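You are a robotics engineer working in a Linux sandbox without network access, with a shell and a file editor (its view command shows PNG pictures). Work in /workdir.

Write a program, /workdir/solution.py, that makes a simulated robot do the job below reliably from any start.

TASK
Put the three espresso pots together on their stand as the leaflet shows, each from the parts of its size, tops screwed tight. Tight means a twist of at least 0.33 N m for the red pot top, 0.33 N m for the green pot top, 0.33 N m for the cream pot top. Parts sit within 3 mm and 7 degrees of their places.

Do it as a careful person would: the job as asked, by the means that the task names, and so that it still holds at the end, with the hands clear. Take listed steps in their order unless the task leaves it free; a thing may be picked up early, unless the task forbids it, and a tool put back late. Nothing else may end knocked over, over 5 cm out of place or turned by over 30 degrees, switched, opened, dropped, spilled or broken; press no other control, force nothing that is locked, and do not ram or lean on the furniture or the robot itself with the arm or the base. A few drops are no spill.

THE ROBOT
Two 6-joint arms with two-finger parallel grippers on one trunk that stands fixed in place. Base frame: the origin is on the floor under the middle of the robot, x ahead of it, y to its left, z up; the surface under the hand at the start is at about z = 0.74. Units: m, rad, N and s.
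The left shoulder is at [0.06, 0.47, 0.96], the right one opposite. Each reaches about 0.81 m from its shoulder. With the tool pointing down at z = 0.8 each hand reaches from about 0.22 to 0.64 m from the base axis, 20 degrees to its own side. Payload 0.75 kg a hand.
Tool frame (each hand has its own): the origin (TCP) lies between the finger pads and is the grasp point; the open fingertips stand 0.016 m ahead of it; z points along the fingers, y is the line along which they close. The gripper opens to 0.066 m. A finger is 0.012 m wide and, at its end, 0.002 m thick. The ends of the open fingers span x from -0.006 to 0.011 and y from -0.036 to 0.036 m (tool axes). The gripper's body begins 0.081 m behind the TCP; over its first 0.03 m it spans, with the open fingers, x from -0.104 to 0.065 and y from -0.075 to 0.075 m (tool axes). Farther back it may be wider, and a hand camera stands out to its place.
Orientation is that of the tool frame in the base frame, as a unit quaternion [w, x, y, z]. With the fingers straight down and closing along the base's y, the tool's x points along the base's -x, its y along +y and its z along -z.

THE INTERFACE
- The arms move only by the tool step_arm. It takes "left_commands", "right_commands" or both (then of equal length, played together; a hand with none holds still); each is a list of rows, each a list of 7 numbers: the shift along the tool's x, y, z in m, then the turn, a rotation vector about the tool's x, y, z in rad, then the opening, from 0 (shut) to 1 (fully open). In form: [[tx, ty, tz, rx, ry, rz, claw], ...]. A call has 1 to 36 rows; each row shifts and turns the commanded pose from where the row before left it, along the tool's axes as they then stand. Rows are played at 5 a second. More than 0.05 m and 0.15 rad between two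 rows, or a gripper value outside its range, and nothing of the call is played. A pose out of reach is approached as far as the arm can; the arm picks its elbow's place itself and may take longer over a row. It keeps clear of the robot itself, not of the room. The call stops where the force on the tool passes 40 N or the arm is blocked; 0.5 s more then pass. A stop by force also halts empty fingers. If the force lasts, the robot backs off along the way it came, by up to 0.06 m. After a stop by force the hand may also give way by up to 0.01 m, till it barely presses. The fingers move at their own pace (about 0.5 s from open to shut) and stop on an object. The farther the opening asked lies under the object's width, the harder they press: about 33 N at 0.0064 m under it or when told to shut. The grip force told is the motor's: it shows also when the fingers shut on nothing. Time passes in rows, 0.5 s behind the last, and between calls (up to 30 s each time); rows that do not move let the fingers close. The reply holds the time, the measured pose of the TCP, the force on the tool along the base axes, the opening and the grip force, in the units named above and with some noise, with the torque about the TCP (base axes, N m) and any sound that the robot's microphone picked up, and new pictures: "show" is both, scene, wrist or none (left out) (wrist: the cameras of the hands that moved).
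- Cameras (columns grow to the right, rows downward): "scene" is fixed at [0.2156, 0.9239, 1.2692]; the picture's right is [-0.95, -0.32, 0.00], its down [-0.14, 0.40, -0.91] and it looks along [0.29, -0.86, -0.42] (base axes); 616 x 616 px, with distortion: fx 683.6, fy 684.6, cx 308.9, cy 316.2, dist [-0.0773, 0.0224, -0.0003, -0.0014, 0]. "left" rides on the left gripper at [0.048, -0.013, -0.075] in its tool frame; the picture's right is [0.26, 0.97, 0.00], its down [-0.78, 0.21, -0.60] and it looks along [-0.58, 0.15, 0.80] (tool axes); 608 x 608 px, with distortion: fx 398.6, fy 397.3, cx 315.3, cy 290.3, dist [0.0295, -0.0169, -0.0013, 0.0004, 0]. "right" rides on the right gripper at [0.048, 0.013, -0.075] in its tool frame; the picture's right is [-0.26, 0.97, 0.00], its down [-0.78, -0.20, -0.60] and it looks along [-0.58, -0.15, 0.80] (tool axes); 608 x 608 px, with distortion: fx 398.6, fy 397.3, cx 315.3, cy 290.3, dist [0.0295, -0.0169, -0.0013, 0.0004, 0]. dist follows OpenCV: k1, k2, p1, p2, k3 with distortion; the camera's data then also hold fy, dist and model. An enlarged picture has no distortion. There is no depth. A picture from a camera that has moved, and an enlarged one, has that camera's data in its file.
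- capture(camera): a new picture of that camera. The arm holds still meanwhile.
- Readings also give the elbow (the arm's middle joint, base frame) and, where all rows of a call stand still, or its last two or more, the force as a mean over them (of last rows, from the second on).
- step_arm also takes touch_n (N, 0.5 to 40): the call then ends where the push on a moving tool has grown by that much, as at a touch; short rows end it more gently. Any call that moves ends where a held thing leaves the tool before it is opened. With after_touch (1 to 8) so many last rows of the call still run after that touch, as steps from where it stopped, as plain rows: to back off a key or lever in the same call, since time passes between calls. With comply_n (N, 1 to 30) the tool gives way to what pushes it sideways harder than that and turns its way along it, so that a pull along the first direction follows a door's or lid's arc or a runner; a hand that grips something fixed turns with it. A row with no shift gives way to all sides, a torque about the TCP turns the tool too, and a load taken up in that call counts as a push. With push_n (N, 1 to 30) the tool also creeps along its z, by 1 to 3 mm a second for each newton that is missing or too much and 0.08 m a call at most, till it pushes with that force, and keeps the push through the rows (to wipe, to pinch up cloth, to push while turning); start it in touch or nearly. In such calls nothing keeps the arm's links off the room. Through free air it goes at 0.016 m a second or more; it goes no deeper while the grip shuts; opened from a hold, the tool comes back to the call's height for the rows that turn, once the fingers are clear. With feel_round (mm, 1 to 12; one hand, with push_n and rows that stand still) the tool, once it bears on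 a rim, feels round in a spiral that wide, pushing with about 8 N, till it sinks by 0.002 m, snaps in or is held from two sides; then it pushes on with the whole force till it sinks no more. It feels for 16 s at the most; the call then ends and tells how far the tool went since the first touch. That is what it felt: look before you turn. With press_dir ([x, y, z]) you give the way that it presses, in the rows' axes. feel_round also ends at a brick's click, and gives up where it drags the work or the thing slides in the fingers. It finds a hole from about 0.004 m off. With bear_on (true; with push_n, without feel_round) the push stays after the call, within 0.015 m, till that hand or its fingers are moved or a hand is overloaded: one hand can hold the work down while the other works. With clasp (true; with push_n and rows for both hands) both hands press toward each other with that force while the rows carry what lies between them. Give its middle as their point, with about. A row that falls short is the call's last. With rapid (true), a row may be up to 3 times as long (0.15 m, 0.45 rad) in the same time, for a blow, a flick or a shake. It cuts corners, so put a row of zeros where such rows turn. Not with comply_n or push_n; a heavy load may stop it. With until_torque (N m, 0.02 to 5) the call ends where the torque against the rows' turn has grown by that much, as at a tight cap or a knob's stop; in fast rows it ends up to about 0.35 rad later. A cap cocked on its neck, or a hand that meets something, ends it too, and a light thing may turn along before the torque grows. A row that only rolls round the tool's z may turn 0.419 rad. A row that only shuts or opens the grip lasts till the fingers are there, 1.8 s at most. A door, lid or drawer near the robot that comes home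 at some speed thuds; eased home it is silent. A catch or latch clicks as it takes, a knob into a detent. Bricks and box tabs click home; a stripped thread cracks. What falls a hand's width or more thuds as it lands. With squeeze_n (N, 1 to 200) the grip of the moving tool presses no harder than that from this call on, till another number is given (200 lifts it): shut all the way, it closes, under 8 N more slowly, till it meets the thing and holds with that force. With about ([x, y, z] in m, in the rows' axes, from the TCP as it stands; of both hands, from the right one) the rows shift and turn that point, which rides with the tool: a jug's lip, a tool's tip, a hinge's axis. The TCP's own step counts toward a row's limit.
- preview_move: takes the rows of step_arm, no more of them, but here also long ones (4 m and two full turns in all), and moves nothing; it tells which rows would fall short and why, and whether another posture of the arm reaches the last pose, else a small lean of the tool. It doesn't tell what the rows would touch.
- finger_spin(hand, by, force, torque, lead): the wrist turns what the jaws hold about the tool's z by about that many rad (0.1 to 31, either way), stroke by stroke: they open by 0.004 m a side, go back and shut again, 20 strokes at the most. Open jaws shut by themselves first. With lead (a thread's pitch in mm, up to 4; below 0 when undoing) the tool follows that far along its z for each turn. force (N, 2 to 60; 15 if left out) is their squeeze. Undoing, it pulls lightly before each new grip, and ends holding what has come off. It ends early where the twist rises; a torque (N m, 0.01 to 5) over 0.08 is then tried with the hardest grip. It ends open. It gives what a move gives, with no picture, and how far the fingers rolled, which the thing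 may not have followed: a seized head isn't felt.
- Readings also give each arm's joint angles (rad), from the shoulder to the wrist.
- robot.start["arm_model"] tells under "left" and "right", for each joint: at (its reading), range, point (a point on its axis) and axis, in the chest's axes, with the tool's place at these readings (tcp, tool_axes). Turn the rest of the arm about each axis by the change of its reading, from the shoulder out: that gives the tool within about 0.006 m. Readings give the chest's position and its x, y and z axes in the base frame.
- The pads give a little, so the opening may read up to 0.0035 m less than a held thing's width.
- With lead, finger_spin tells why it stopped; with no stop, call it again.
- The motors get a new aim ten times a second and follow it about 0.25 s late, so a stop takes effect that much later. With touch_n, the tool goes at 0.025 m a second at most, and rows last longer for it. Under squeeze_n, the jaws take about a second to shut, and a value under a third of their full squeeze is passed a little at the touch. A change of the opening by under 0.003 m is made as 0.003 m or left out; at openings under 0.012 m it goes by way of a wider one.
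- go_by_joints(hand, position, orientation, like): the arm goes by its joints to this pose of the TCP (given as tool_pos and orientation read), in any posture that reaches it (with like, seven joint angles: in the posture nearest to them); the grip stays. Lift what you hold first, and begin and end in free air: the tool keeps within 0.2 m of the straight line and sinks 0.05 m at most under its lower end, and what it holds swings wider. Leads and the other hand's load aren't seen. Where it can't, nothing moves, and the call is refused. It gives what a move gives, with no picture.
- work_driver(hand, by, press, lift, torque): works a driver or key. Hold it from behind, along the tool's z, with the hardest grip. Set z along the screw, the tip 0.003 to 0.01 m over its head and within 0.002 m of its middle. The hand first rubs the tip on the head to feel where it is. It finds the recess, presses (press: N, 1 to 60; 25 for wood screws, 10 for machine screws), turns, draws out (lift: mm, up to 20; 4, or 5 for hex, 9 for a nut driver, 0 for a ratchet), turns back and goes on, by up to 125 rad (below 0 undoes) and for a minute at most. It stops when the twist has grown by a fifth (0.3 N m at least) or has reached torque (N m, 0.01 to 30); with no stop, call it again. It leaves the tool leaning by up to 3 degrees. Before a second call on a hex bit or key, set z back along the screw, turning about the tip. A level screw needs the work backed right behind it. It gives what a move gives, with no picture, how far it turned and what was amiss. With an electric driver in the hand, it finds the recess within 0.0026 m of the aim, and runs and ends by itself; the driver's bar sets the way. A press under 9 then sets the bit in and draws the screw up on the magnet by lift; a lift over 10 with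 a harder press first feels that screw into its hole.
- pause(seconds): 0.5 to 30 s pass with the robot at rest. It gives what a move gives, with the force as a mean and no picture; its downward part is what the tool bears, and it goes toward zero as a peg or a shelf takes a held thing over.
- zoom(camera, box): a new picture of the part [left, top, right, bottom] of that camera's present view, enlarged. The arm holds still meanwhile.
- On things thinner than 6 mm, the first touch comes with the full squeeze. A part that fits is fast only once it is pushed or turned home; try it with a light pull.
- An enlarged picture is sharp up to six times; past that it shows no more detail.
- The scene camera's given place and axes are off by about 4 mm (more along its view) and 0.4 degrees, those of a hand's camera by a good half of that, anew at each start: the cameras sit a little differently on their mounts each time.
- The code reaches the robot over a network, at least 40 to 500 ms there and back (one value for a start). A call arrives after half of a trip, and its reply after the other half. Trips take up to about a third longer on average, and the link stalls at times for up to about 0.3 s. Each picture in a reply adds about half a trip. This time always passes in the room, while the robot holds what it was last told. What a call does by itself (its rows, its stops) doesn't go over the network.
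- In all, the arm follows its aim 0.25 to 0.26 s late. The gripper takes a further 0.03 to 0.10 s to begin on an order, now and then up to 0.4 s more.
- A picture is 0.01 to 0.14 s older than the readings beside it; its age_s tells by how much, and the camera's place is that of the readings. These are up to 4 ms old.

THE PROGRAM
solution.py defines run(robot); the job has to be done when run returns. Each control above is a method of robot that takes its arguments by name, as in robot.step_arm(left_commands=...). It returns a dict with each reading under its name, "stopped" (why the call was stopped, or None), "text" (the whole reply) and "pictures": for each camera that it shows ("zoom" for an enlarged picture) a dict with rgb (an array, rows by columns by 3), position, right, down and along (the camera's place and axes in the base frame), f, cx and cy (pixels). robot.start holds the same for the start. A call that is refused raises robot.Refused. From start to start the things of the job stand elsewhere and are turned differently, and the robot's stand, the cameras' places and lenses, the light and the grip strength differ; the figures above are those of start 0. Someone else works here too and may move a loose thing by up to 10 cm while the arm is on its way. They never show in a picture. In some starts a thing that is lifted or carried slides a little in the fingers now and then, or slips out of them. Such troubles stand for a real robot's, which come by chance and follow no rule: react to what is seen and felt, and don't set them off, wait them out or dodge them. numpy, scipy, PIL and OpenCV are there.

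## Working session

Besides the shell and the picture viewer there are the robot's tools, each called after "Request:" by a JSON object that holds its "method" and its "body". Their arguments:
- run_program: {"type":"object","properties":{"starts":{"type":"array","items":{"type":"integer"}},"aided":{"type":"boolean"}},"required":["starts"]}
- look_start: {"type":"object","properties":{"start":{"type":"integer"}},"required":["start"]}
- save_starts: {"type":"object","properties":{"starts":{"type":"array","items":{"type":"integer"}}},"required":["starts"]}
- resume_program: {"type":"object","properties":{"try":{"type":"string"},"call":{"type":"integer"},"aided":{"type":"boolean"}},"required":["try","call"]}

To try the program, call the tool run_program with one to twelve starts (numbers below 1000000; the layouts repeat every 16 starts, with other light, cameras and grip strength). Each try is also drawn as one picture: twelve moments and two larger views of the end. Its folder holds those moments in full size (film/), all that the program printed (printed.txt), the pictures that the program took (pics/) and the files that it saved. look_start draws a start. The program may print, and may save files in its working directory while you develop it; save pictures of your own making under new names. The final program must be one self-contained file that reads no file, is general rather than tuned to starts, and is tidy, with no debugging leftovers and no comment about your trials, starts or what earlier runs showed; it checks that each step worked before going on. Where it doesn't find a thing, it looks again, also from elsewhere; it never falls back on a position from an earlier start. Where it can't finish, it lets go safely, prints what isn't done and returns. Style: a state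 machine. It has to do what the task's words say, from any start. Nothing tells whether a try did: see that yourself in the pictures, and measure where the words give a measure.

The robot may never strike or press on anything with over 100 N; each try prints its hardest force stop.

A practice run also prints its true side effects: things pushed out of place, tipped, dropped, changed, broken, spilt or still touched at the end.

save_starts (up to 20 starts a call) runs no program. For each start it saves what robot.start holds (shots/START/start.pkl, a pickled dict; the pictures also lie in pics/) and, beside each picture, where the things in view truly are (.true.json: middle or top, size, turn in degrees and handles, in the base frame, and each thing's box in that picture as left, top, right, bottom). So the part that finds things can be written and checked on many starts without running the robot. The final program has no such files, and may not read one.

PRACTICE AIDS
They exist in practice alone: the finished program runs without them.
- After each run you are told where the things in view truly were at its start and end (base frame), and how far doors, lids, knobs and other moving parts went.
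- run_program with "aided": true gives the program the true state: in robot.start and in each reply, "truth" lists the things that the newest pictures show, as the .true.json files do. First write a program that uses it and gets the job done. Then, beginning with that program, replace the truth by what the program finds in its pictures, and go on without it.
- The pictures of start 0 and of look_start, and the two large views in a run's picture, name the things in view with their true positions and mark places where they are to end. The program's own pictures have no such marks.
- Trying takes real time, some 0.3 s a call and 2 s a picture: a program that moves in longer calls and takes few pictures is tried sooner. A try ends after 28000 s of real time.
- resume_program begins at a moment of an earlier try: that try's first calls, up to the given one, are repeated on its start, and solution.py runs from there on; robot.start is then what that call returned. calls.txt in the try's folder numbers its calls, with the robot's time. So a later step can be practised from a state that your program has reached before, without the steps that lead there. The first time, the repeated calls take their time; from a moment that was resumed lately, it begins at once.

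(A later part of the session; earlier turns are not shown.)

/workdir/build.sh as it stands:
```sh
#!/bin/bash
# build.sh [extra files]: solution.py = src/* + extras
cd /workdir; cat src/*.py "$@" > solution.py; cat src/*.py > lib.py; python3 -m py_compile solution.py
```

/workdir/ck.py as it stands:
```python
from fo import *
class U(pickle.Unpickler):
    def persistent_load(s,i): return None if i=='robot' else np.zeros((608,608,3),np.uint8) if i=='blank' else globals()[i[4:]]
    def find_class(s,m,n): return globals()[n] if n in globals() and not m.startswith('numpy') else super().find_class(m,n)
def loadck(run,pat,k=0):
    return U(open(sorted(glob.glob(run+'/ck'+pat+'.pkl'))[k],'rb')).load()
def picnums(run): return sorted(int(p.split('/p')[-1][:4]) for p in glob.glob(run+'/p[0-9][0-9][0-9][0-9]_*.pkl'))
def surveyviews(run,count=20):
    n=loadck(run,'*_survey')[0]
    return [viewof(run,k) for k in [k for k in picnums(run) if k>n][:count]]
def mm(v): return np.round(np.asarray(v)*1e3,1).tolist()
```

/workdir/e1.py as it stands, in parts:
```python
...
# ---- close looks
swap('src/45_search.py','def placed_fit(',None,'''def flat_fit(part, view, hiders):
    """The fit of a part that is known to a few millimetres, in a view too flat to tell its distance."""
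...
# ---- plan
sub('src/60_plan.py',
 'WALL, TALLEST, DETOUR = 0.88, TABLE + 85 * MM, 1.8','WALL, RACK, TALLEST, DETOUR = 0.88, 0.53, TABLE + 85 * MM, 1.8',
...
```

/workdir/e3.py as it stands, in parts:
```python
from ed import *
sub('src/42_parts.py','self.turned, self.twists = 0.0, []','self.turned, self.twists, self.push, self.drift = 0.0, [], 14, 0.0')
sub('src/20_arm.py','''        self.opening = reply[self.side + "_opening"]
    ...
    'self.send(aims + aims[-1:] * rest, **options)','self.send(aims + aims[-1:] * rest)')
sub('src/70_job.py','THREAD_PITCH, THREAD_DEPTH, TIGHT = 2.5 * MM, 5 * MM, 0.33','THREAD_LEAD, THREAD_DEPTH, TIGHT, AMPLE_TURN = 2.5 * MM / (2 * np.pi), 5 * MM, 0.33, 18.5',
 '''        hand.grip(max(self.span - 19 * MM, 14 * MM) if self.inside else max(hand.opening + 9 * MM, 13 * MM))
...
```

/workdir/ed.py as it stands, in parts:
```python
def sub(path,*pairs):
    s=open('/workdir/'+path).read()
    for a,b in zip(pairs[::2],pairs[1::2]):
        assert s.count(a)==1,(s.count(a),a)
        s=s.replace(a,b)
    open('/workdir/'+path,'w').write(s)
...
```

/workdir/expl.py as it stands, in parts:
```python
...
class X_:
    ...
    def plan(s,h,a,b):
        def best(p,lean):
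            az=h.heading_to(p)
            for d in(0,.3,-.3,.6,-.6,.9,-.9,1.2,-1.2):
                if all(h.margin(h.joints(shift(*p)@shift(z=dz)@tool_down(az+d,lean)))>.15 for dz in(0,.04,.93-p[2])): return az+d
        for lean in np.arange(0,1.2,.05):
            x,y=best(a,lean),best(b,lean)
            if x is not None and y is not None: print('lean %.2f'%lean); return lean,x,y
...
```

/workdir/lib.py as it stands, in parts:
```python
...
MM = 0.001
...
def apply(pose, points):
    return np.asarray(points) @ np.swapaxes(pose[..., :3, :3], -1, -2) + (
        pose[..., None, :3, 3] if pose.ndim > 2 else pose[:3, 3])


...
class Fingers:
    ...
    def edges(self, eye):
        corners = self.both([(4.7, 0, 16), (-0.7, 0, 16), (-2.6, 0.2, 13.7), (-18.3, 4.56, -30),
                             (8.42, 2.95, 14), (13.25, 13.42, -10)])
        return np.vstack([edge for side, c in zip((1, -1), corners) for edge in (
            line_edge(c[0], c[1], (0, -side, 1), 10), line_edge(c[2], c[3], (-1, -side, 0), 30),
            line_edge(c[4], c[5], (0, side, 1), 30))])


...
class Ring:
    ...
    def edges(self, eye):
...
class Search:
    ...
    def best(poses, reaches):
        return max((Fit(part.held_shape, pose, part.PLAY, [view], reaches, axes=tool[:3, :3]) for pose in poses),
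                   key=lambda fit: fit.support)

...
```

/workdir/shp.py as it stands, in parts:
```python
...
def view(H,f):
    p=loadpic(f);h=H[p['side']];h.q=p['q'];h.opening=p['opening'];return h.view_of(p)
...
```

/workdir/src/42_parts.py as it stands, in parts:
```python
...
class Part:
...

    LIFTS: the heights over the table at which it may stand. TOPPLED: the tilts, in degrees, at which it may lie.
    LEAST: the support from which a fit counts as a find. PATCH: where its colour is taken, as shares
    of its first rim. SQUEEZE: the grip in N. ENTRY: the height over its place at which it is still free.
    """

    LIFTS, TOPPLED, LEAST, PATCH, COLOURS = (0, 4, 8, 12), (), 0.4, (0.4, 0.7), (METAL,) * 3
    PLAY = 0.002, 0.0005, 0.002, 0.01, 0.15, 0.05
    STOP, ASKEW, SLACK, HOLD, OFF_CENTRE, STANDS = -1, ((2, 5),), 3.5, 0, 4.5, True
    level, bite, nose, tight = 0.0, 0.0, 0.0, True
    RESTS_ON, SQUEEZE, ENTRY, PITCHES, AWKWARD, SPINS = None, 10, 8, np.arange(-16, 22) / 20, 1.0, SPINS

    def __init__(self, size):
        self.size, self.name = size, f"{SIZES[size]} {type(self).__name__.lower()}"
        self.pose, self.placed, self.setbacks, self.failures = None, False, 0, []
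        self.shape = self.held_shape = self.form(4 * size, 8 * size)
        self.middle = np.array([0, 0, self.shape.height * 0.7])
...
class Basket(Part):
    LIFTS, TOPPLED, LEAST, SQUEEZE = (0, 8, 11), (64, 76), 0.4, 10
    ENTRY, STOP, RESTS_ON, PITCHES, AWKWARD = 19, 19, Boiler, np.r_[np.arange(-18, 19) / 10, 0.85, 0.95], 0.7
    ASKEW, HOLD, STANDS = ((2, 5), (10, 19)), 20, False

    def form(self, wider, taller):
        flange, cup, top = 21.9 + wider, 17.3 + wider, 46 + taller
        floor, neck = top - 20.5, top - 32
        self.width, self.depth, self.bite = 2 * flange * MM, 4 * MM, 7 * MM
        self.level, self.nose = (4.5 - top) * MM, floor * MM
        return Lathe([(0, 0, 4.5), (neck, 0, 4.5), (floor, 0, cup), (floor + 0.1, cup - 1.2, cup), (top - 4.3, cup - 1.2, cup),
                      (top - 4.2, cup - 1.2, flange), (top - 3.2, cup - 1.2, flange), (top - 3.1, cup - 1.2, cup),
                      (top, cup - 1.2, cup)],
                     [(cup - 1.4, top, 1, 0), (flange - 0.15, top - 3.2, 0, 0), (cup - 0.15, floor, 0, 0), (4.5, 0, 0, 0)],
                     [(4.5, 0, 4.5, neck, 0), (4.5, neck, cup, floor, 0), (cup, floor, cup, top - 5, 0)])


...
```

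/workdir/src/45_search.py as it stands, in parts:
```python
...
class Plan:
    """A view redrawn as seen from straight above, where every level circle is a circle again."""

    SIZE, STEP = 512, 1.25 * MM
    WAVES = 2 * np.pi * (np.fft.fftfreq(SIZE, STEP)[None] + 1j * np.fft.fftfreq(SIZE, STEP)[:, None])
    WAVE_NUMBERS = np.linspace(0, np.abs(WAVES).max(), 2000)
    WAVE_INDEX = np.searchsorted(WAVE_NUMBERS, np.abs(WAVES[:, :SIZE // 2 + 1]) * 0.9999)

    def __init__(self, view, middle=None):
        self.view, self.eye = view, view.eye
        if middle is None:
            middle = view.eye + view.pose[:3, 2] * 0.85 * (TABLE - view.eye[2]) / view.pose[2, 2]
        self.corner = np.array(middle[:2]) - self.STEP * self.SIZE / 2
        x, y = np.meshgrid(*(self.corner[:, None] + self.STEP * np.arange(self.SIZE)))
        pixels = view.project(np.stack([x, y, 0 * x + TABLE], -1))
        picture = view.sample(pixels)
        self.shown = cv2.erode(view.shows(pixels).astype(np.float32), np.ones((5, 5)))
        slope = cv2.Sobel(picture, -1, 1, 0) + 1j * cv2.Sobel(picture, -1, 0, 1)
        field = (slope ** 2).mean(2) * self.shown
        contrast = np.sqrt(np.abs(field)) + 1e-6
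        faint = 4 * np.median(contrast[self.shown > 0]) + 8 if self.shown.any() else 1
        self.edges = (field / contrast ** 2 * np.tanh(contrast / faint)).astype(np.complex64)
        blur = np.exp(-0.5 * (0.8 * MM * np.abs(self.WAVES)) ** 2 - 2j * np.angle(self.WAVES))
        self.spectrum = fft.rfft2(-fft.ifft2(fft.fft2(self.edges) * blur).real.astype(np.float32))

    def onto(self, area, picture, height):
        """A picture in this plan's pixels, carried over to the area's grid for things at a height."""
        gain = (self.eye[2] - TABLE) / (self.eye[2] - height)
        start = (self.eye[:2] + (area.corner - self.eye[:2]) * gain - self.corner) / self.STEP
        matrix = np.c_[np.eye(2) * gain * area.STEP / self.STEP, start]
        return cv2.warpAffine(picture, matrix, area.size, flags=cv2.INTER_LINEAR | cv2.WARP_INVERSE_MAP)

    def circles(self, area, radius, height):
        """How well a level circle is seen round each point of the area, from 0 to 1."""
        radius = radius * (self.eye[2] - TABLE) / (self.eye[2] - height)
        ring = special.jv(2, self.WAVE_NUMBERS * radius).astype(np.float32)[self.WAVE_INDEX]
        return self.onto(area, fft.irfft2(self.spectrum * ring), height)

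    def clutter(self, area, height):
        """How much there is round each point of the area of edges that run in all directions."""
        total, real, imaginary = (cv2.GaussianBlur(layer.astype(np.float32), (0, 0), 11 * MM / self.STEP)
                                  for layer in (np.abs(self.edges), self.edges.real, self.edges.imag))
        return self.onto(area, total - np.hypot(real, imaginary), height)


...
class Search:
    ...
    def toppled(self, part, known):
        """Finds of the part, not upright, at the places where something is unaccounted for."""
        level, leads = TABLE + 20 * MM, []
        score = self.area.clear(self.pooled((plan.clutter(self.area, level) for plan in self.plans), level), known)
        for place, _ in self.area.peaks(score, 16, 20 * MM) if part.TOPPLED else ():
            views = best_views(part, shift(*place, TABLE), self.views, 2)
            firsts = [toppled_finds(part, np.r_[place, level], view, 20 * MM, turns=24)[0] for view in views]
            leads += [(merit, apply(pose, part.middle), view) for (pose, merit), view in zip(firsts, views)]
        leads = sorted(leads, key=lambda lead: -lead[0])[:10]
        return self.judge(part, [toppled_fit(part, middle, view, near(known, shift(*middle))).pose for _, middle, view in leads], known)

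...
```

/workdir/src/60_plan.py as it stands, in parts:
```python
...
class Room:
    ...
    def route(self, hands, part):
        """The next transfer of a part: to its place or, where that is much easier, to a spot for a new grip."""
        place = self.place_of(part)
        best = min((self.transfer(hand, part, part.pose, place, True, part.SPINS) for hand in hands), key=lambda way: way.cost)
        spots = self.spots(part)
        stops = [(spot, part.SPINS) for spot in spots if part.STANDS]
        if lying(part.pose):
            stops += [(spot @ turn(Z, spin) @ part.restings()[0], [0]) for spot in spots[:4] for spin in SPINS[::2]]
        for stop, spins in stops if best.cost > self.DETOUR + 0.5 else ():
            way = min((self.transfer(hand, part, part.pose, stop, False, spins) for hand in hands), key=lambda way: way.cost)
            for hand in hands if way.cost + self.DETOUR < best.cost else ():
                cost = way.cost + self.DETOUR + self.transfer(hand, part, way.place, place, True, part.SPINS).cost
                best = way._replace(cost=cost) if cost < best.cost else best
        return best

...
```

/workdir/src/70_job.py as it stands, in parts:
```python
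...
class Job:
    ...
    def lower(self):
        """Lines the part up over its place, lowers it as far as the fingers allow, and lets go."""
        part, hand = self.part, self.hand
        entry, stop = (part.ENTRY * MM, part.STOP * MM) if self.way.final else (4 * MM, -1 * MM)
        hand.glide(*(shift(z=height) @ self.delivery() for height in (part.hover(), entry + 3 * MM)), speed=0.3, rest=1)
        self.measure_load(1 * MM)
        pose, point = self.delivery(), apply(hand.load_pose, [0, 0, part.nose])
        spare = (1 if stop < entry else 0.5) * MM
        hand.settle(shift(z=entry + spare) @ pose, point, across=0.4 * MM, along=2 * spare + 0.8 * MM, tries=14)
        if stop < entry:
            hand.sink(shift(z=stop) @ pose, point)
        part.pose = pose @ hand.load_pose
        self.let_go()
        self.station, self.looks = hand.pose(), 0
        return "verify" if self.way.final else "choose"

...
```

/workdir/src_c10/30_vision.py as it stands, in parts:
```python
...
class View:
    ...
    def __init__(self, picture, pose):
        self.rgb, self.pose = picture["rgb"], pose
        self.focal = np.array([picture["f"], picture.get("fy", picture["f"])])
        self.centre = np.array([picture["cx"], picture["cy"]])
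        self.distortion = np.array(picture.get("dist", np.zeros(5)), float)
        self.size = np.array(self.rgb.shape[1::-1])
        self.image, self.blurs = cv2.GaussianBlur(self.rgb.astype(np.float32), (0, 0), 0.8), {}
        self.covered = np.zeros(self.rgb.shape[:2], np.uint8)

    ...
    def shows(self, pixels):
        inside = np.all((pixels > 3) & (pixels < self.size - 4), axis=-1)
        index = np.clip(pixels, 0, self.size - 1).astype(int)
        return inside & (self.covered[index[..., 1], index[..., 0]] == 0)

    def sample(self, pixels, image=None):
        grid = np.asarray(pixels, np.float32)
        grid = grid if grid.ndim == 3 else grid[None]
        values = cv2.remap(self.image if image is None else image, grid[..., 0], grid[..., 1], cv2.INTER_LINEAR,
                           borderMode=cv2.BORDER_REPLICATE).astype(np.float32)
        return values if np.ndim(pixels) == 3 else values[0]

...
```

```bash
cd /workdir; for s in 36 38 39 41; do echo "--- $s"; grep -A17 -E 'approach .* basket .* final False' runs/043_start$s/dev.txt | grep -v -E 'settled|carry|take|lower' | cut -c1-130 | head -34; done
```

```text
--- 36
--- 38
279 == approach medium basket right cost 3.31 final False pitch 0.20 at [623.2, -406.0, 751.1]
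      examined 281 medium basket n142 sup 0.61 [0.5, 0.6, -0.0] tilt 0.5
      open 51.3 of 52.0
      held_fit 289 medium basket n119 sup 0.58 [-0.2, 0.1, -0.2] tilt 0.5
      held_fit 291 medium basket n119 sup 0.56 [0.0, 0.1, -0.1] tilt 0.2
      sink 301 304 [0.6, 1.1, 1.1] q [ 0.89  0.69  1.45 -0.02  0.83 -0.15]
306 == approach medium basket left cost 1.19 final True pitch 0.80 at [390.0, -60.0, 740.0]
      examined 309 medium basket n176 sup 0.56 [0.5, 4.6, 0.5] tilt 0.7
      open 50.6 of 52.0
      held_fit 316 medium basket n173 sup 0.56 [-0.1, 0.4, -0.7] tilt 0.5
      seat_fit 317 medium boiler n106 sup 0.41 [0.1, 1.7, -0.0] tilt 0.0
--- 39
413 == approach large basket right cost 3.26 final False pitch 0.70 at [740.8, -453.4, 738.8]
      examined 416 large basket n154 sup 0.64 [-4.8, 0.0, 2.7] tilt 0.1
      open 59.1 of 60.0
      held_fit 431 large basket n125 sup 0.58 [0.1, 1.0, -0.8] tilt 0.6
      held_fit 433 large basket n123 sup 0.63 [-0.3, -0.0, 0.1] tilt 0.4
      sink 437 440 [2.0, -0.3, -0.2] q [ 1.14  0.85  1.28 -0.79  0.49  1.12]
442 == approach large basket left cost 0.92 final True pitch 0.80 at [390.0, 80.0, 740.0]
      examined 445 large basket n178 sup 0.21 [1.5, -8.6, 10.4] tilt 1.3
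      !! locate None open 65.9
445   locate
      cpu 8 s
451 == approach large basket left cost 1.28 final True pitch 1.10 at [377.6, 97.4, 746.1]
      examined 453 large basket n194 sup 0.33 [1.4, 0.6, -3.4] tilt 65.4
--- 41
236 == approach small basket right cost 3.59 final False pitch 0.80 at [678.7, -111.4, 738.8]
      examined 239 small basket n177 sup 0.54 [-4.5, -0.8, 2.6] tilt 0.4
      open 43.2 of 44.0
      held_fit 251 small basket n161 sup 0.56 [-0.4, 0.1, -0.1] tilt 0.5
      held_fit 253 small basket n161 sup 0.56 [-0.1, -0.1, 0.0] tilt 0.2
      sink 254 257 [1.0, 1.6, 1.6] q [ 0.78  0.76  1.57  1.28  0.54 -1.89]
259 == approach small basket left cost 0.07 final True pitch 0.30 at [390.0, 0.0, 740.0]
      examined 262 small basket n150 sup 0.58 [3.1, 3.5, 0.2] tilt 0.5
      open 43.2 of 44.0
      held_fit 274 small basket n123 sup 0.57 [0.7, -0.4, 0.6] tilt 1.1
      seat_fit 275 small boiler n213 sup 0.42 [-0.9, 0.4, -0.6] tilt 0.0
--
504 == approach large basket right cost 3.83 final False pitch 0.85 at [755.8, -482.0, 738.2]
      examined 506 large basket n158 sup 0.65 [-2.8, 0.6, 2.5] tilt 0.1
      open 58.4 of 60.0
      held_fit 515 large basket n161 sup 0.50 [0.9, 0.0, -0.1] tilt 0.4
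      held_fit 517 large basket n161 sup 0.53 [-0.0, 0.0, -0.0] tilt 0.3
      sink 520 524 [0.7, 1.0, 0.9] q [ 1.21  0.83  1.38 -1.09  0.9   1.9 ]
526 == approach large basket left cost 1.07 final True pitch 0.80 at [390.0, 0.0, 740.0]
      examined 529 large basket n167 sup 0.58 [0.7, 2.1, 1.1] tilt 0.2
      open 59.2 of 60.0
      held_fit 540 large basket n141 sup 0.46 [0.2, 1.1, -0.1] tilt 1.3
      seat_fit 541 large boiler n89 sup 0.49 [-1.0, 0.1, 0.4] tilt 0.0
```

```bash
cd /workdir; cat > e4.py <<'E'
from ed import *
sub('src/42_parts.py','STOP, ASKEW, SLACK, HOLD, OFF_CENTRE, STANDS = -1, ((2, 5),), 3.5, 0, 4.5, True','STOP, ASKEW, SLACK, HOLD, OFF_CENTRE, TIPPY = -1, ((2, 5),), 3.5, 0, 4.5, False',
 'ASKEW, HOLD, STANDS = ((2, 5), (10, 19)), 20, False','ASKEW, HOLD, TIPPY = ((2, 5), (10, 19)), 20, True')
sub('src/60_plan.py','for spot in spots if part.STANDS]','for spot in spots]',
 '''        for stop, spins in stops if best.cost > self.DETOUR + 0.5 else ():
''','''        detour = self.DETOUR + 0.5 * part.TIPPY
        for stop, spins in stops if best.cost > detour + 0.5 else ():
''','hands if way.cost + self.DETOUR < best.cost','hands if way.cost + detour < best.cost','cost = way.cost + self.DETOUR + self','cost = way.cost + detour + self')
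sub('src/70_job.py','if self.way.final else (4 * MM, -1 * MM)','if self.way.final else (4 * MM, (1 if part.TIPPY else -1) * MM)',
 'apply(hand.load_pose, [0, 0, part.nose])','apply(hand.load_pose, [0, 0, part.nose * self.way.final])')
E
python3 e4.py; ./build.sh dev.py; python3 t_plan.py 6 7 & python3 t_plan.py 9 11; wait
```

```text
6 15s Bo0 L2.5(p0.1 q1.3 1.5) R0.6; Ba1 R3.5(p0.3 q1.3 1.7) L1.1; Ga1 R3.1(p0.0 q1.9 1.4) L1.3; Di1 R3.4(p0.0 q2.1 1.4) L1.6; To0 L2.8(p0.1 q2.0 1.3) R1.0 screw R0.5 l0.75 q1.09; To1 L1.7(p0.8 q1.5 1.0) screw L1.2 l0.85 q0.82; Li1 R3.3(p0.4 q1.2 1.7) L1.3
9 16s Ba0 R4.2(p0.7 q0.7 1.5) L0.1; Ba2 R4.3(p0.9 q1.1 1.4) L1.1; Ga0 R2.0(p0.3 q1.7 1.2) L0.1; Ga2 R3.1(p0.2 q1.5 1.2) L1.2; Di0 R2.1(p0.2 q2.1 1.2) L0.1; Di2 R3.2(p0.0 q1.8 1.3) L1.4; To2 L1.7(p0.8 q1.4 1.0) screw L1.2 l0.85 q0.81; Li0 R2.2(p0.4 q1.2 1.3) L0.2; Li2 R3.2(p0.2 q1.2 1.5) L1.3
11 10s Bo1 L2.5(p1.0 q1.4 0.9); Ba2 R4.9(p1.5 q0.7 1.2); To1 L3.6(p0.1 q1.4 1.5) R1.8(p0.7 q1.2 0.9) screw R1.2 l0.85 q0.82; Li1 R2.4(p0.9 q1.0 1.0)
7 20s Ba0 R4.5(p0.9 q0.8 0.7); Ba1 R1.8(p0.9 q0.9 1.1); Ba2 R3.7(p0.7 q1.1 1.6) L0.8; Ga0 R2.0(p0.3 q1.7 1.2) L0.1; Ga2 R2.8(p0.3 q1.4 1.2) L0.9; Di0 R2.0(p0.2 q2.1 1.2) L0.1; Di2 R2.8(p0.0 q1.8 1.3) L1.0; To1 L1.5 screw R0.7 l0.85 q1.05; To2 L1.4 screw L0.9 l0.85 q0.95; Li0 R2.2(p0.4 q1.2 1.4) L0.2; Li2 R2.9(p0.3 q1.3 1.3) L1.0
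```

```bash
cd /workdir; ./build.sh dev.py; cat > mon.sh <<'E'
#!/bin/bash
for i in $(seq 1 1500); do echo "$(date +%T) $(free -m | awk '/Mem/{print $3,$7}') $(ps -eo rss,cmd | grep -i python | grep -v grep | awk '{printf "%d ",$1/1024}')"; sleep 5; done > /tmp/mon.txt
E
chmod +x mon.sh; (setsid nohup ./mon.sh >/dev/null 2>&1 &); du -sh runs; df -h /workdir | tail -1
```

```text
4.8G	runs
/dev/vda        252G  6.4G   75G   8% /
```

Request:
{"method": "run_program", "body": {"starts": [51,52,53,54,55,56,57,58,59,60,62,63], "aided": true}}

```text
start 51: the program ran to its end; ended at 2121 s after 1193 calls; force stops 0; side effects: none; picture: runs/048_start51/film.png
truly, at the start (base frame, m): pot stand middle [0.475, 0.012, 0.749], turned 176.0 degrees; small pot boiler middle [0.402, 0.219, 0.773], turned 91.0 degrees; small coffee basket middle [0.312, -0.188, 0.763], turned 176.0 degrees; small gasket middle [0.408, -0.36, 0.757], turned -90.0 degrees; small filter disc middle [0.328, -0.448, 0.757], turned -90.0 degrees; red pot lid middle [0.286, -0.056, 0.756], turned 70.0 degrees; medium pot boiler middle [0.647, 0.209, 0.769], turned -113.0 degrees; medium coffee basket middle [0.627, -0.371, 0.767], turned 170.0 degrees; medium gasket middle [0.408, -0.448, 0.757], turned -90.0 degrees; medium filter disc middle [0.328, -0.272, 0.757], turned -90.0 degrees; green pot lid middle [0.505, -0.574, 0.756], turned -41.0 degrees; large pot boiler middle [0.296, 0.226, 0.781], turned 36.0 degrees; large coffee basket middle [0.57, -0.448, 0.78], turned -90.0 degrees; large gasket middle [0.408, -0.272, 0.757], turned -90.0 degrees; large filter disc middle [0.328, -0.36, 0.757], turned -90.0 degrees; cream pot lid middle [0.49, -0.36, 0.764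], turned -90.0 degrees
truly, at the end (base frame, m): pot stand middle [0.475, 0.012, 0.749], turned 176.0 degrees; small pot boiler middle [0.552, 0.061, 0.777], turned 70.0 degrees; red pot lid middle [0.552, 0.061, 0.87], turned 127.0 degrees; medium pot boiler middle [0.412, 0.069, 0.781], turned -111.0 degrees; medium coffee basket middle [0.412, 0.069, 0.787], turned -99.0 degrees; medium gasket middle [0.477, -0.058, 0.822], turned -164.0 degrees; medium filter disc middle [0.328, -0.272, 0.757], turned -90.0 degrees; green pot lid middle [0.505, -0.574, 0.756], turned -41.0 degrees; large pot boiler middle [0.47, -0.043, 0.785], turned -40.0 degrees; large coffee basket middle [0.47, -0.042, 0.791], turned -44.0 degrees; large gasket middle [0.467, -0.046, 0.827], turned -113.0 degrees; large filter disc middle [0.328, -0.36, 0.757], turned -90.0 degrees; cream pot lid middle [0.49, -0.36, 0.764], turned -90.0 degrees; red pot top middle [0.543, 0.064, 0.825], turned 161.0 degrees; green pot top middle [0.435, 0.363, 0.783], turned 91.0 degrees; cream pot top middle [0.745, 0.417, 0.779], turned 43.0 degrees

start 52: the simulator could not run this start; take another

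start 53: the simulator could not run this start; take another

start 54: the simulator could not run this start; take another

start 55: the simulator could not run this start; take another

start 56: the simulator could not run this start; take another

start 57: the program ran to its end; ended at 1972 s after 972 calls; force stops 1, the hardest at 40 N; side effects: none; picture: runs/048_start57/film.png
truly, at the start (base frame, m): pot stand middle [0.575, 0.061, 0.749], turned -90.0 degrees; small pot boiler middle [0.566, 0.261, 0.773], turned 130.0 degrees; small coffee basket middle [0.679, -0.105, 0.763], turned -106.0 degrees; small gasket middle [0.508, -0.26, 0.757], turned -90.0 degrees; small filter disc middle [0.428, -0.348, 0.757], turned -90.0 degrees; red pot lid middle [0.59, -0.172, 0.764], turned -90.0 degrees; medium pot boiler middle [0.683, 0.308, 0.777], turned -11.0 degrees; medium coffee basket middle [0.732, -0.29, 0.767], turned 46.0 degrees; medium gasket middle [0.508, -0.348, 0.757], turned -90.0 degrees; medium filter disc middle [0.428, -0.172, 0.757], turned -90.0 degrees; green pot lid middle [0.587, -0.467, 0.756], turned 66.0 degrees; large pot boiler middle [0.4, 0.105, 0.773], turned -177.0 degrees; large coffee basket middle [0.759, -0.474, 0.771], turned -140.0 degrees; large gasket middle [0.508, -0.172, 0.757], turned -90.0 degrees; large filter disc middle [0.428, -0.26, 0.757], turned -90.0 degrees; cream pot lid middle [0.59, -0.26, 0.764], turned -90.0 degrees
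truly, at the end (base frame, m): pot stand middle [0.574, 0.061, 0.749], turned -90.0 degrees; small pot boiler middle [0.519, 0.134, 0.777], turned 109.0 degrees; small coffee basket middle [0.746, -0.038, 0.754], turned -84.0 degrees; small gasket middle [0.508, -0.26, 0.757], turned -90.0 degrees; small filter disc middle [0.428, -0.348, 0.757], turned -90.0 degrees; red pot lid middle [0.59, -0.172, 0.764], turned -90.0 degrees; medium pot boiler middle [0.519, -0.007, 0.781], turned 75.0 degrees; green pot lid middle [0.519, -0.008, 0.883], turned 165.0 degrees; large pot boiler middle [0.628, 0.062, 0.785], turned 39.0 degrees; large coffee basket middle [0.629, 0.062, 0.791], turned -132.0 degrees; cream pot lid middle [0.629, 0.062, 0.899], turned -95.0 degrees; red pot top middle [0.429, 0.393, 0.779], turned 111.0 degrees; green pot top middle [0.524, 0.001, 0.837], turned 58.0 degrees; cream pot top middle [0.628, 0.053, 0.849], turned -94.0 degrees; boiler board middle [0.541, 0.376, 0.744], turned -81.0 degrees; funnel board middle [0.55, -0.26, 0.765], turned -90.0 degrees

start 58: the simulator could not run this start; take another

start 59: the simulator could not run this start; take another

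start 60: the simulator could not run this start; take another

start 62: the simulator could not run this start; take another

start 63: the simulator could not run this start; take another
```

```bash
cd /workdir; awk 'NR%6==1' /tmp/mon.txt | head -40; for s in 51 52 53 54 55 56 57 58 59 60 62 63; do echo "$s $(ls runs/048_start$s 2>/dev/null| wc -l) $(tail -1 runs/048_start$s/dev.txt 2>/dev/null) $(stat -c %y runs/048_start$s/log.jsonl 2>/dev/null) $(wc -l < runs/048_start$s/log.jsonl)"; done; dmesg 2>/dev/null | tail -5
```

```text
51 476       >> Not done: the large lid is not in its place. 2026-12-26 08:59:08.161524895 +0000 1193
52 42 36   survey 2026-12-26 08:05:31.965425454 +0000 77
53 42 36   survey 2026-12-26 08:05:57.741426251 +0000 77
54 42 36   survey 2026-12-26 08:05:53.009426105 +0000 77
55 42 36   survey 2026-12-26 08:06:31.717427302 +0000 77
56 42 36   survey 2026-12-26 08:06:02.041426384 +0000 77
57 318       >> Not done: the small lid is not in its place. 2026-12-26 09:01:03.289528455 +0000 972
58 44 77 == approach small boiler left cost 0.27 final True pitch 0.40 at [468.4, 146.1, 749.4] 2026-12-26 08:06:27.017427156 +0000 77
59 42 36   survey 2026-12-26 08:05:27.457425315 +0000 77
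60 42 36   survey 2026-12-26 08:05:35.337425558 +0000 77
62 42 36   survey 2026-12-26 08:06:00.053426323 +0000 77
63 42 36   survey 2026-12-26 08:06:33.365427353 +0000 77awk: fatal: cannot open file `/tmp/mon.txt' for reading: No such file or directory
```

```bash
cd /workdir; uptime; ls /tmp | head; free -m; cat t_sv.py; cat sv.py | head -40
```

```text
 09:03:21 up 10:02,  0 users,  load average: 0.63, 0.29, 1.14
42_try.py
a.txt
b.txt
bash_jobs.1000
bash_tool_7468ed6d-35c7-46b1-8653-c0476425794e
mock
oldshapes.py
src_ctx6
ver0.pkl
ver4.pkl
               total        used        free      shared  buff/cache   available
Mem:            3984         384        3072          13         762        3600
Swap:              0           0           0
"""t_sv.py idx... : offline survey"""
from ck import *
import sv,time,resource
runs=sorted(glob.glob('runs/038*')+glob.glob('runs/039*'),key=lambda r:int(r.split('start')[1]))+sorted(glob.glob('runs/043*')+sum((glob.glob('runs/%s*'%a) for a in os.environ.get('MORE','').split()),[]))
_top=Search.toppled
def top(s,p,k):
    r=_top(s,p,k)
    if r: print('    toppled',p.name,[(np.round(apply(a,p.middle)[:2],3).tolist(),round(tilt_of(a)/DEG),round(float(m),2)) for a,m in r[:5]])
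    return r
Search.toppled=top
_st=Search.standing
def st(s,p,k):
    r=_st(s,p,k); p.merit=max([m for _,m in r],default=-1); return r
Search.standing=st
for i in map(int,sys.argv[1:]):
    run=runs[i]; t0=time.time(); tr={}
    if i<16:
        V,C,stand,t=sv.loadrun(run); tr={k:(v['c'],v['tilt']) for k,v in t.items()}
    else:
        V=surveyviews(run); ck=loadck(run,'*_choose') if glob.glob(run+'/ck*_choose.pkl') else loadck(run,'*_survey'); stand=ck[2].room.stand
        tr={k:(np.array(v['centre']),v.get('tilt',0)) for k,v in ck[1].items() if 'centre' in v}
    leaf=find_leaflet(V,stand)
    for v in V: v.cover([apply(leaf,Leaflet.CORNERS)])
    parts=[K(k) for K in STEPS+(Cup,) for k in range(3)]
    Search(V,Area(*Job.CORNERS)).find(parts,[]); out=[]
    for p in parts:
        key=(type(p).__name__.lower(),p.size)
        if p.pose is None: out.append('MISS '+p.name); continue
        s='%s%d %.2f'%(key[0][:3],p.size,p.merit)
        if key in tr:
            e=apply(p.pose,[0,0,p.shape.height/2])-tr[key][0]; dt=tilt_of(p.pose)/DEG-tr[key][1]
            if length(e[:2])>(.016 if key[0]=='top' or lying(p.pose) else .008) or abs(dt)>6: out.append(s+' ERR %s t%d/%d'%(np.round(e*1e3).astype(int).tolist(),tilt_of(p.pose)/DEG,tr[key][1])); continue
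        if p.merit<.1 or lying(p.pose): out.append(s+' t%d'%(tilt_of(p.pose)/DEG))
    print(i,run[5:],'%.0fs %dMB'%(time.time()-t0,resource.getrusage(0).ru_maxrss/1e3),'; '.join(out),flush=True)
from dv import *
import time
SZ={'small':0,'medium':1,'large':2,'red':0,'green':1,'cream':2}
def loadrun(run):
    """views re-posed with the final calibration, truth in the calibrated frame"""
    cal=pickle.load(open(run+'/cal.pkl','rb')); H={}
    for s in('left','right'):
        h=H[s]=Hand(R0,s); h.offsets,h.flex,h.base,h.mount,h.sightings=cal[s]
    V=[]
    for f in sorted(glob.glob(run+'/p[0-9]*.pkl')):
        p=loadpic(f); h=H[p['side']]; h.q=p['q']; h.opening=p['opening']; v=h.view_of(p); v.name=os.path.basename(f)[1:5]; V.append(v)
    L=[v for v in V if v.hand.side=='left']; R=[v for v in V if v.hand.side=='right']
    T=pickle.load(open(run+'/truth.pkl','rb')); st=T['pot stand']
    G=cal['stand']@inverse(shift(*st['centre'][:2],TABLE)@turn(Z,st['yaw']*DEG))
    tr={(n.split()[-1],SZ[n.split()[0]]):dict(t,c=apply(G,t['centre'])) for n,t in T.items() if n!='pot stand'}
    return L[-8:]+R[-8:],L[:-8]+R[:-8],cal['stand'],tr
```

```bash
cd /workdir; cat > e5.py <<'E'
from ed import *
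sub('src/30_vision.py','''        self.image, self.blurs = cv2.GaussianBlur(self.rgb.astype(np.float32), (0, 0), 0.8), {}
''','''        self.image, self.blurs = cv2.GaussianBlur(self.rgb.astype(np.uint16) * 256, (0, 0), 0.8), {}
''','''        values = cv2.remap(self.image if image is None else image, grid[..., 0], grid[..., 1], cv2.INTER_LINEAR,
                           borderMode=cv2.BORDER_REPLICATE).astype(np.float32)
''','''        image, depth = (self.image, 256) if image is None else (image, 1)
        values = cv2.remap(image, grid[..., 0], grid[..., 1], cv2.INTER_LINEAR, borderMode=cv2.BORDER_REPLICATE) / np.float32(depth)
''')
sub('src/45_search.py','self.view, self.eye = view, view.eye','self.eye = view.eye',
 'cv2.erode(view.shows(pixels).astype(np.float32), np.ones((5, 5)))','cv2.erode(view.shows(pixels).astype(np.uint8), np.ones((5, 5)))',
 '''        self.edges = (field / contrast ** 2 * np.tanh(contrast / faint)).astype(np.complex64)
''','''        edges = (field / contrast ** 2 * np.tanh(contrast / faint)).astype(np.complex64)
''','''        self.spectrum = fft.rfft2(-fft.ifft2(fft.fft2(self.edges) * blur).real.astype(np.float32))
''','''        self.spectrum = fft.rfft2(-fft.ifft2(fft.fft2(edges) * blur).real.astype(np.float32))
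        total, real, imaginary = (cv2.GaussianBlur(layer.copy(), (0, 0), 11 * MM / self.STEP)
                                  for layer in (np.abs(edges), edges.real, edges.imag))
        self.clutter = total - np.hypot(real, imaginary)
''','''        return self.onto(area, fft.irfft2(self.spectrum * ring), height)

    def clutter(self, area, height):
        """How much there is round each point of the area of edges that run in all directions."""
        total, real, imaginary = (cv2.GaussianBlur(layer.astype(np.float32), (0, 0), 11 * MM / self.STEP)
                                  for layer in (np.abs(self.edges), self.edges.real, self.edges.imag))
        return self.onto(area, total - np.hypot(real, imaginary), height)
''','''        return self.onto(area, fft.irfft2(self.spectrum * ring), height)
''','(plan.clutter(self.area, level) for plan','(plan.onto(self.area, plan.clutter, level) for plan',
'''where every level circle is a circle again."""''','''where every level circle is a circle again.

    Its clutter tells how much there is round each point of edges that run in all directions.
    """''')
E
python3 e5.py; ./build.sh dev.py; sed -i 's/^bare_spots.*//' t_mem.py; python3 t_mem.py; grep -n '>>' runs/048_start5[17]/dev.txt | cut -c1-170; cat runs/048_start5[17]/printed.txt | head -50
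```

```text
start now 90 peak 90 shared 44 1s
views 20 now 168 peak 168 shared 46 1s
leaflet now 191 peak 194 shared 48 2s
plans now 258 peak 273 shared 50 3s
[]
found now 274 peak 274 shared 51 30s
runs/048_start51/dev.txt:109:      >> The small gasket does not sit well.
runs/048_start51/dev.txt:114:      >> The small gasket does not sit well.
runs/048_start51/dev.txt:125:      >> In state carry: the right arm was stopped: stopped in row 23 (right hand): the held thing left the tool; the commanded pose is now t
runs/048_start51/dev.txt:145:      >> The large gasket does not sit well.
runs/048_start51/dev.txt:152:      >> The large gasket does not sit well.
runs/048_start51/dev.txt:158:      >> The large gasket does not sit well.
runs/048_start51/dev.txt:232:      >> The small lid does not sit well.
runs/048_start51/dev.txt:236:      >> The small lid is not where it was.
runs/048_start51/dev.txt:246:      >> Not done: the medium gasket is not in its place.
runs/048_start51/dev.txt:247:      >> Not done: the large gasket is not in its place.
runs/048_start51/dev.txt:248:      >> Not done: the medium disc is not in its place.
runs/048_start51/dev.txt:249:      >> Not done: the large disc is not in its place.
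runs/048_start51/dev.txt:250:      >> Not done: the medium top is not in its place.
runs/048_start51/dev.txt:251:      >> Not done: the large top is not in its place.
runs/048_start51/dev.txt:252:      >> Not done: the small lid is not in its place.
runs/048_start51/dev.txt:253:      >> Not done: the medium lid is not in its place.
runs/048_start51/dev.txt:254:      >> Not done: the large lid is not in its place.
runs/048_start57/dev.txt:32:      >> The medium boiler does not sit well.
runs/048_start57/dev.txt:49:      >> The medium boiler does not sit well.
runs/048_start57/dev.txt:81:      >> The small basket is not where it was.
runs/048_start57/dev.txt:85:      >> No hand can take the small basket where it is seen.
runs/048_start57/dev.txt:89:      >> No hand can take the small basket where it is seen.
runs/048_start57/dev.txt:129:      >> No hand can take the small basket where it is seen.
runs/048_start57/dev.txt:133:      >> No hand can take the small basket where it is seen.
runs/048_start57/dev.txt:137:      >> No hand can take the small basket where it is seen.
runs/048_start57/dev.txt:141:      >> No hand can take the small basket where it is seen.
runs/048_start57/dev.txt:145:      >> No hand can take the small basket where it is seen.
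runs/048_start57/dev.txt:149:      >> No hand can take the small basket where it is seen.
runs/048_start57/dev.txt:318:      >> The large lid is not seen in its place.
runs/048_start57/dev.txt:324:      >> Not done: the small basket is not in its place.
runs/048_start57/dev.txt:325:      >> Not done: the small gasket is not in its place.
runs/048_start57/dev.txt:326:      >> Not done: the small disc is not in its place.
runs/048_start57/dev.txt:327:      >> Not done: the small top is not in its place.
runs/048_start57/dev.txt:328:      >> Not done: the small lid is not in its place.
```

```bash
cd /workdir; sed -n '56,260p' runs/048_start51/dev.txt | grep -v -E '^[0-9]+   (take|carry|lower|verify)$' | cut -c1-200
```

```text
      settled 185 191 True [-0.4, -0.2, -0.0]
      placed_fit 195 small basket n109 sup 0.76 [-0.8, -1.5, -0.4] tilt 0.0
      offset [-0.8, -1.5, -0.0] choose True True TRUE [-1.0, -1.0, -0.5] tilt 0 yaw -177.0 (0)
195 == approach medium basket right cost 0.41 final True pitch 0.60 at [630.5, -370.5, 736.8]
      examined 198 medium basket n162 sup 0.76 [-1.4, 1.1, 2.0] tilt 0.5
      open 50.8 of 51.8
      held_fit 208 medium basket n139 sup 0.71 [-0.9, -0.1, 0.3] tilt 0.8
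      seat_fit 209 medium boiler n150 sup 0.58 [0.2, 0.4, 0.6] tilt 0.0
      held_fit 211 medium basket n138 sup 0.70 [-0.4, -0.4, 0.2] tilt 0.3
      settled 211 212 True [0.0, 0.3, -0.7]
      placed_fit 216 medium basket n120 sup 0.75 [0.0, 0.2, -0.1] tilt 0.0
      offset [0.0, 0.2, -0.0] choose True True TRUE [0.0, -1.0, -0.5] tilt 0 yaw -99.0 (0)
216 == approach large basket right cost 0.35 final True pitch 0.40 at [573.5, -447.2, 745.9]
      examined 218 large basket n120 sup 0.72 [-0.5, 1.3, 3.0] tilt 0.3
      open 59.1 of 59.8
      held_fit 227 large basket n124 sup 0.71 [-0.3, 0.1, -0.7] tilt 0.5
      seat_fit 228 large boiler n167 sup 0.56 [-1.6, 0.6, 0.1] tilt 0.0
      held_fit 230 large basket n124 sup 0.65 [-0.0, 0.1, -0.0] tilt 0.1
      settled 230 244 False [0.0, 0.3, -4.6]
      placed_fit 248 large basket n120 sup 0.71 [0.5, 0.9, -0.6] tilt 0.0
      offset [0.5, 0.9, -0.0] choose True True TRUE [0.0, 0.0, -0.5] tilt 0 yaw -45.0 (0)
248 == approach small gasket right cost 2.21 final False pitch 0.05 at [410.8, -358.3, 752.5]
      examined 250 small gasket n101 sup 0.76 [-1.7, -0.5, 1.7] tilt 0.4
      open 4.6 of 4.5
      held_fit 256 small gasket n91 sup 0.79 [-1.3, -1.0, 2.1] tilt 2.5
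      held_fit 258 small gasket n91 sup 0.82 [-0.0, 0.0, 0.0] tilt 0.5
      settled 258 272 False [0.2, -0.2, -3.8]
      sink 272 276 [0.4, 2.2, 2.2] q [0.92 0.83 1.26 0.09 1.   0.01]
278 == approach small gasket left cost 0.40 final True pitch 0.55 at [384.3, -50.2, 752.0]
      examined 281 small gasket n120 sup 0.80 [0.9, 2.8, 0.9] tilt 0.1
      unsettled 284 289 [0.1, 0.9, -1.0, 2.1, 1.5, 1.5]
      open 3.4 of 4.5
      held_fit 293 small gasket n107 sup 0.75 [-2.7, 2.8, -0.2] tilt 0.3
      seat_fit 294 small basket n120 sup 0.76 [-0.4, 0.7, -0.5] tilt 0.0
      held_fit 296 small gasket n108 sup 0.78 [-0.2, -0.0, 0.1] tilt 0.5
      settled 296 300 True [0.0, -0.0, -1.7]
      placed_fit 304 small gasket n120 sup 0.69 [0.4, -0.2, 3.1] tilt 3.4
      >> The small gasket does not sit well.
      offset [0.4, -0.2, 3.1] centre False True TRUE [1.0, 0.0, 1.8] tilt 4 yaw -57.0 (0)
304   centre
      placed_fit 316 small gasket n120 sup 0.62 [-2.6, 2.2, 1.0] tilt 0.7
      >> The small gasket does not sit well.
      offset [-2.6, 2.2, 1.0] centre False True TRUE [-1.0, 0.0, 0.8] tilt 0 yaw -64.0 (0)
316   centre
      placed_fit 324 small gasket n120 sup 0.69 [-1.2, 2.3, 0.3] tilt 0.0
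      offset [-1.2, 2.3, -0.0] choose True True TRUE [-1.0, 0.0, 0.8] tilt 0 yaw -65.0 (0)
324 == approach medium gasket right cost 0.50 final True pitch 0.55 at [411.4, -446.7, 749.3]
      examined 327 medium gasket n112 sup 0.73 [-2.1, 0.6, 4.8] tilt 0.1
      open 3.4 of 4.5
      >> In state carry: the right arm was stopped: stopped in row 23 (right hand): the held thing left the tool; the commanded pose is now the measured one
      !! recover stopped in row 23 (right hand): the held thing left the tool; the commanded pose is now the measured one open 0.0
332   recover
      !! locate None open 0.0
335   locate
342   survey
      cpu 16 s
      missing ['medium gasket'] bare 77
424 == approach large gasket right cost 0.22 final True pitch 0.35 at [410.7, -271.0, 753.2]
      examined 427 large gasket n103 sup 0.80 [-1.4, -0.3, 0.9] tilt 0.2
      open 4.1 of 4.5
      held_fit 436 large gasket n108 sup 0.72 [-0.9, -0.9, 0.4] tilt 1.5
      seat_fit 437 large basket n120 sup 0.57 [-0.2, -0.0, -0.6] tilt 0.0
      held_fit 439 large gasket n109 sup 0.66 [-0.0, -0.1, 0.2] tilt 0.6
      settled 439 445 True [0.2, -0.4, -0.3]
      placed_fit 449 large gasket n110 sup 0.42 [0.6, 2.5, 2.5] tilt 6.0
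      >> The large gasket does not sit well.
      offset [0.6, 2.5, 2.5] centre False True TRUE [1.0, 0.0, 6.7] tilt 8 yaw -114.0 (0)
449   centre
      unsettled 452 457 [1.1, 0.5, 1.9, -4.3, -19.3, -27.7]
      placed_fit 462 large gasket n116 sup 0.37 [3.1, 2.8, 1.4] tilt 2.1
      examined 462 large gasket n116 sup 0.53 [-2.3, 0.4, 6.4] tilt 6.0
      >> The large gasket does not sit well.
      offset [-2.3, 0.4, 6.4] centre False True TRUE [0.0, 0.0, 6.7] tilt 7 yaw -115.0 (0)
462   centre
      placed_fit 474 large gasket n112 sup 0.38 [4.6, 0.5, 2.1] tilt 6.4
      examined 474 large gasket n120 sup 0.54 [-6.3, -2.9, 6.6] tilt 9.6
      >> The large gasket does not sit well.
      offset [-6.3, -2.9, 6.6] choose False True TRUE [-2.0, -4.0, 6.7] tilt 8 yaw -112.0 (0)
474   survey
      cpu 20 s
      missing ['medium gasket', 'large gasket'] bare 77
556   survey
      cpu 17 s
      missing ['medium gasket', 'large gasket'] bare 77
638   survey
      cpu 19 s
      missing ['medium gasket', 'large gasket'] bare 77
720 == approach small disc right cost 2.34 final False pitch 0.05 at [329.7, -447.0, 754.4]
      examined 722 small disc n60 sup 0.84 [-0.3, 0.7, -1.7] tilt 0.2
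      open 43.8 of 45.0
      held_fit 732 small disc n48 sup 0.74 [-1.1, -0.7, 1.3] tilt 0.7
      held_fit 734 small disc n48 sup 0.78 [-0.2, -0.0, 0.3] tilt 0.5
      settled 734 742 True [-0.1, 0.1, -2.5]
      sink 742 746 [1.9, 1.6, 3.7] q [0.9  0.85 1.23 0.02 1.03 0.42]
748 == approach small disc left cost 0.48 final True pitch 0.55 at [384.3, -50.2, 752.0]
      examined 751 small disc n60 sup 0.85 [3.2, 1.8, 0.5] tilt 0.2
      unsettled 753 758 [-1.0, 1.0, -2.2, 1.3, 3.1, 4.2]
      open 43.3 of 45.0
      held_fit 762 small disc n50 sup 0.83 [-0.0, 0.3, 0.2] tilt 0.4
      seat_fit 763 small basket n60 sup 0.85 [1.0, 2.6, 0.3] tilt 0.0
      held_fit 765 small disc n50 sup 0.82 [-0.0, 0.0, -0.0] tilt 0.3
      settled 765 766 True [-0.1, 0.1, -1.1]
      placed_fit 770 small disc n60 sup 0.84 [-0.2, 0.1, 1.4] tilt 0.2
      offset [-0.2, 0.1, -0.0] choose True True TRUE [2.0, 1.0, 1.0] tilt 0 yaw -86.0 (0)
770 == approach small top left cost 0.71 final True pitch 0.42 at [295.9, 360.8, 747.2]
770   sight
      seat_fit 772 small boiler n102 sup 0.46 [-2.4, -0.9, 0.1] tilt 0.0
772 == approach small top left cost 0.71 final True pitch 0.42 at [295.9, 360.8, 747.2]
      examined 774 small top n170 sup 0.73 [-1.1, -0.1, 0.4] tilt 0.1
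      open 3.4 of 2.6
      held_fit 783 small top n111 sup 0.41 [2.1, -0.5, 0.2] tilt 0.7
      held_fit 785 small top n113 sup 0.44 [0.1, -0.0, -0.0] tilt 0.4
      settled 785 786 True [-0.3, -0.1, -1.6]
      sink 786 793 [-0.3, -1.5, 3.8] q [-0.64  0.8   1.02 -0.04  0.93 -0.48]
      placed_fit 797 small top n196 sup 0.75 [0.1, -2.0, 0.1] tilt 0.1
      offset [0.0, -1.9, -0.0] choose True False TRUE [-8.0, 4.0, 0.0] tilt 0 yaw 150.0 (0)
797 == enter small top
      examined 799 small top n181 sup 0.79 [0.2, 0.0, 0.9] tilt 0.3
      way left [0.38 0.65 0.42] span 34.4 of 36.1 q [-0.77  0.78  1.15  0.47  0.69 -0.85]
      fz 14/15/21:1:39,0 14/15/22:1:39,0 14/15/21:1:38,0 14/15/20:1:37,0 14/13/19:1:37,0 14/16/20:1:35,0 14/17/24:1:34,0 14/15/22:1:32,0 14/17/23:1:32,0 14/15/22:1:31,0 17/17/23:1:30,0 20/20/25:1:30,0
      twists [0.24, 0.22, 0.16, 0.16, 0.25, 0.09, 0.18, 0.19, 0.14, 0.2, 0.15, 0.14, 0.17, 0.2, 0.21, 0.36, 0.4, 0.38, 0.4, 0.45, 0.41, 0.6, 0.41] turned 19.3
975   leave
      examined 979 small top n188 sup 0.75 [1.0, -0.7, -0.4] tilt 0.3
      offset [0.7, -2.7, -4.5] choose True True TRUE [-8.0, 3.0, -5.0] tilt 0 yaw 161.0 (0)
979 == approach small lid left cost 0.51 final True pitch 0.60 at [288.6, -55.0, 739.4]
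      examined 981 small lid n134 sup 0.60 [-0.7, 0.5, 1.6] tilt 0.1
      unsettled 982 987 [-0.4, 0.3, 4.2, 0.2, -7.1, 12.2]
      open 13.6 of 15.0
      held_fit 994 small lid n83 sup 0.56 [-0.4, 0.6, -0.4] tilt 0.1
      seat_fit 995 small top n126 sup 0.63 [-0.0, 0.1, -0.2] tilt 0.1
      held_fit 997 small lid n83 sup 0.57 [0.0, -0.0, -0.0] tilt 0.2
      settled 997 1011 False [0.9, -0.3, 3.8]
      sink 1011 1015 [-0.5, -3.1, 15.3] q [-0.68  0.69  1.17 -0.02  0.67 -0.08]
      placed_fit 1019 small lid n134 sup 0.33 [-0.6, -0.4, -0.8] tilt 1.0
      examined 1019 small lid n111 sup 0.40 [8.0, -8.2, -5.2] tilt 12.7
      >> The small lid does not sit well.
      offset [8.0, -8.2, -5.2] choose False True TRUE [9.0, -3.0, 3.0] tilt 7 yaw 127.0 (0)
1019 == approach small lid left cost 0.66 final True pitch 0.60 at [561.1, 55.3, 845.7]
      examined 1021 small lid n111 sup 0.37 [-5.2, 3.6, 4.3] tilt 9.7
      >> The small lid is not where it was.
      !! locate None open 28.6
1021   locate
1028   survey
      cpu 20 s
      missing ['medium gasket', 'large gasket', 'small lid'] bare 77
1110   survey
      cpu 18 s
      missing ['medium gasket', 'large gasket', 'small lid'] bare 77
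1192   finish
      >> Not done: the medium gasket is not in its place.
      >> Not done: the large gasket is not in its place.
      >> Not done: the medium disc is not in its place.
      >> Not done: the large disc is not in its place.
      >> Not done: the medium top is not in its place.
      >> Not done: the large top is not in its place.
      >> Not done: the small lid is not in its place.
      >> Not done: the medium lid is not in its place.
      >> Not done: the large lid is not in its place.
```

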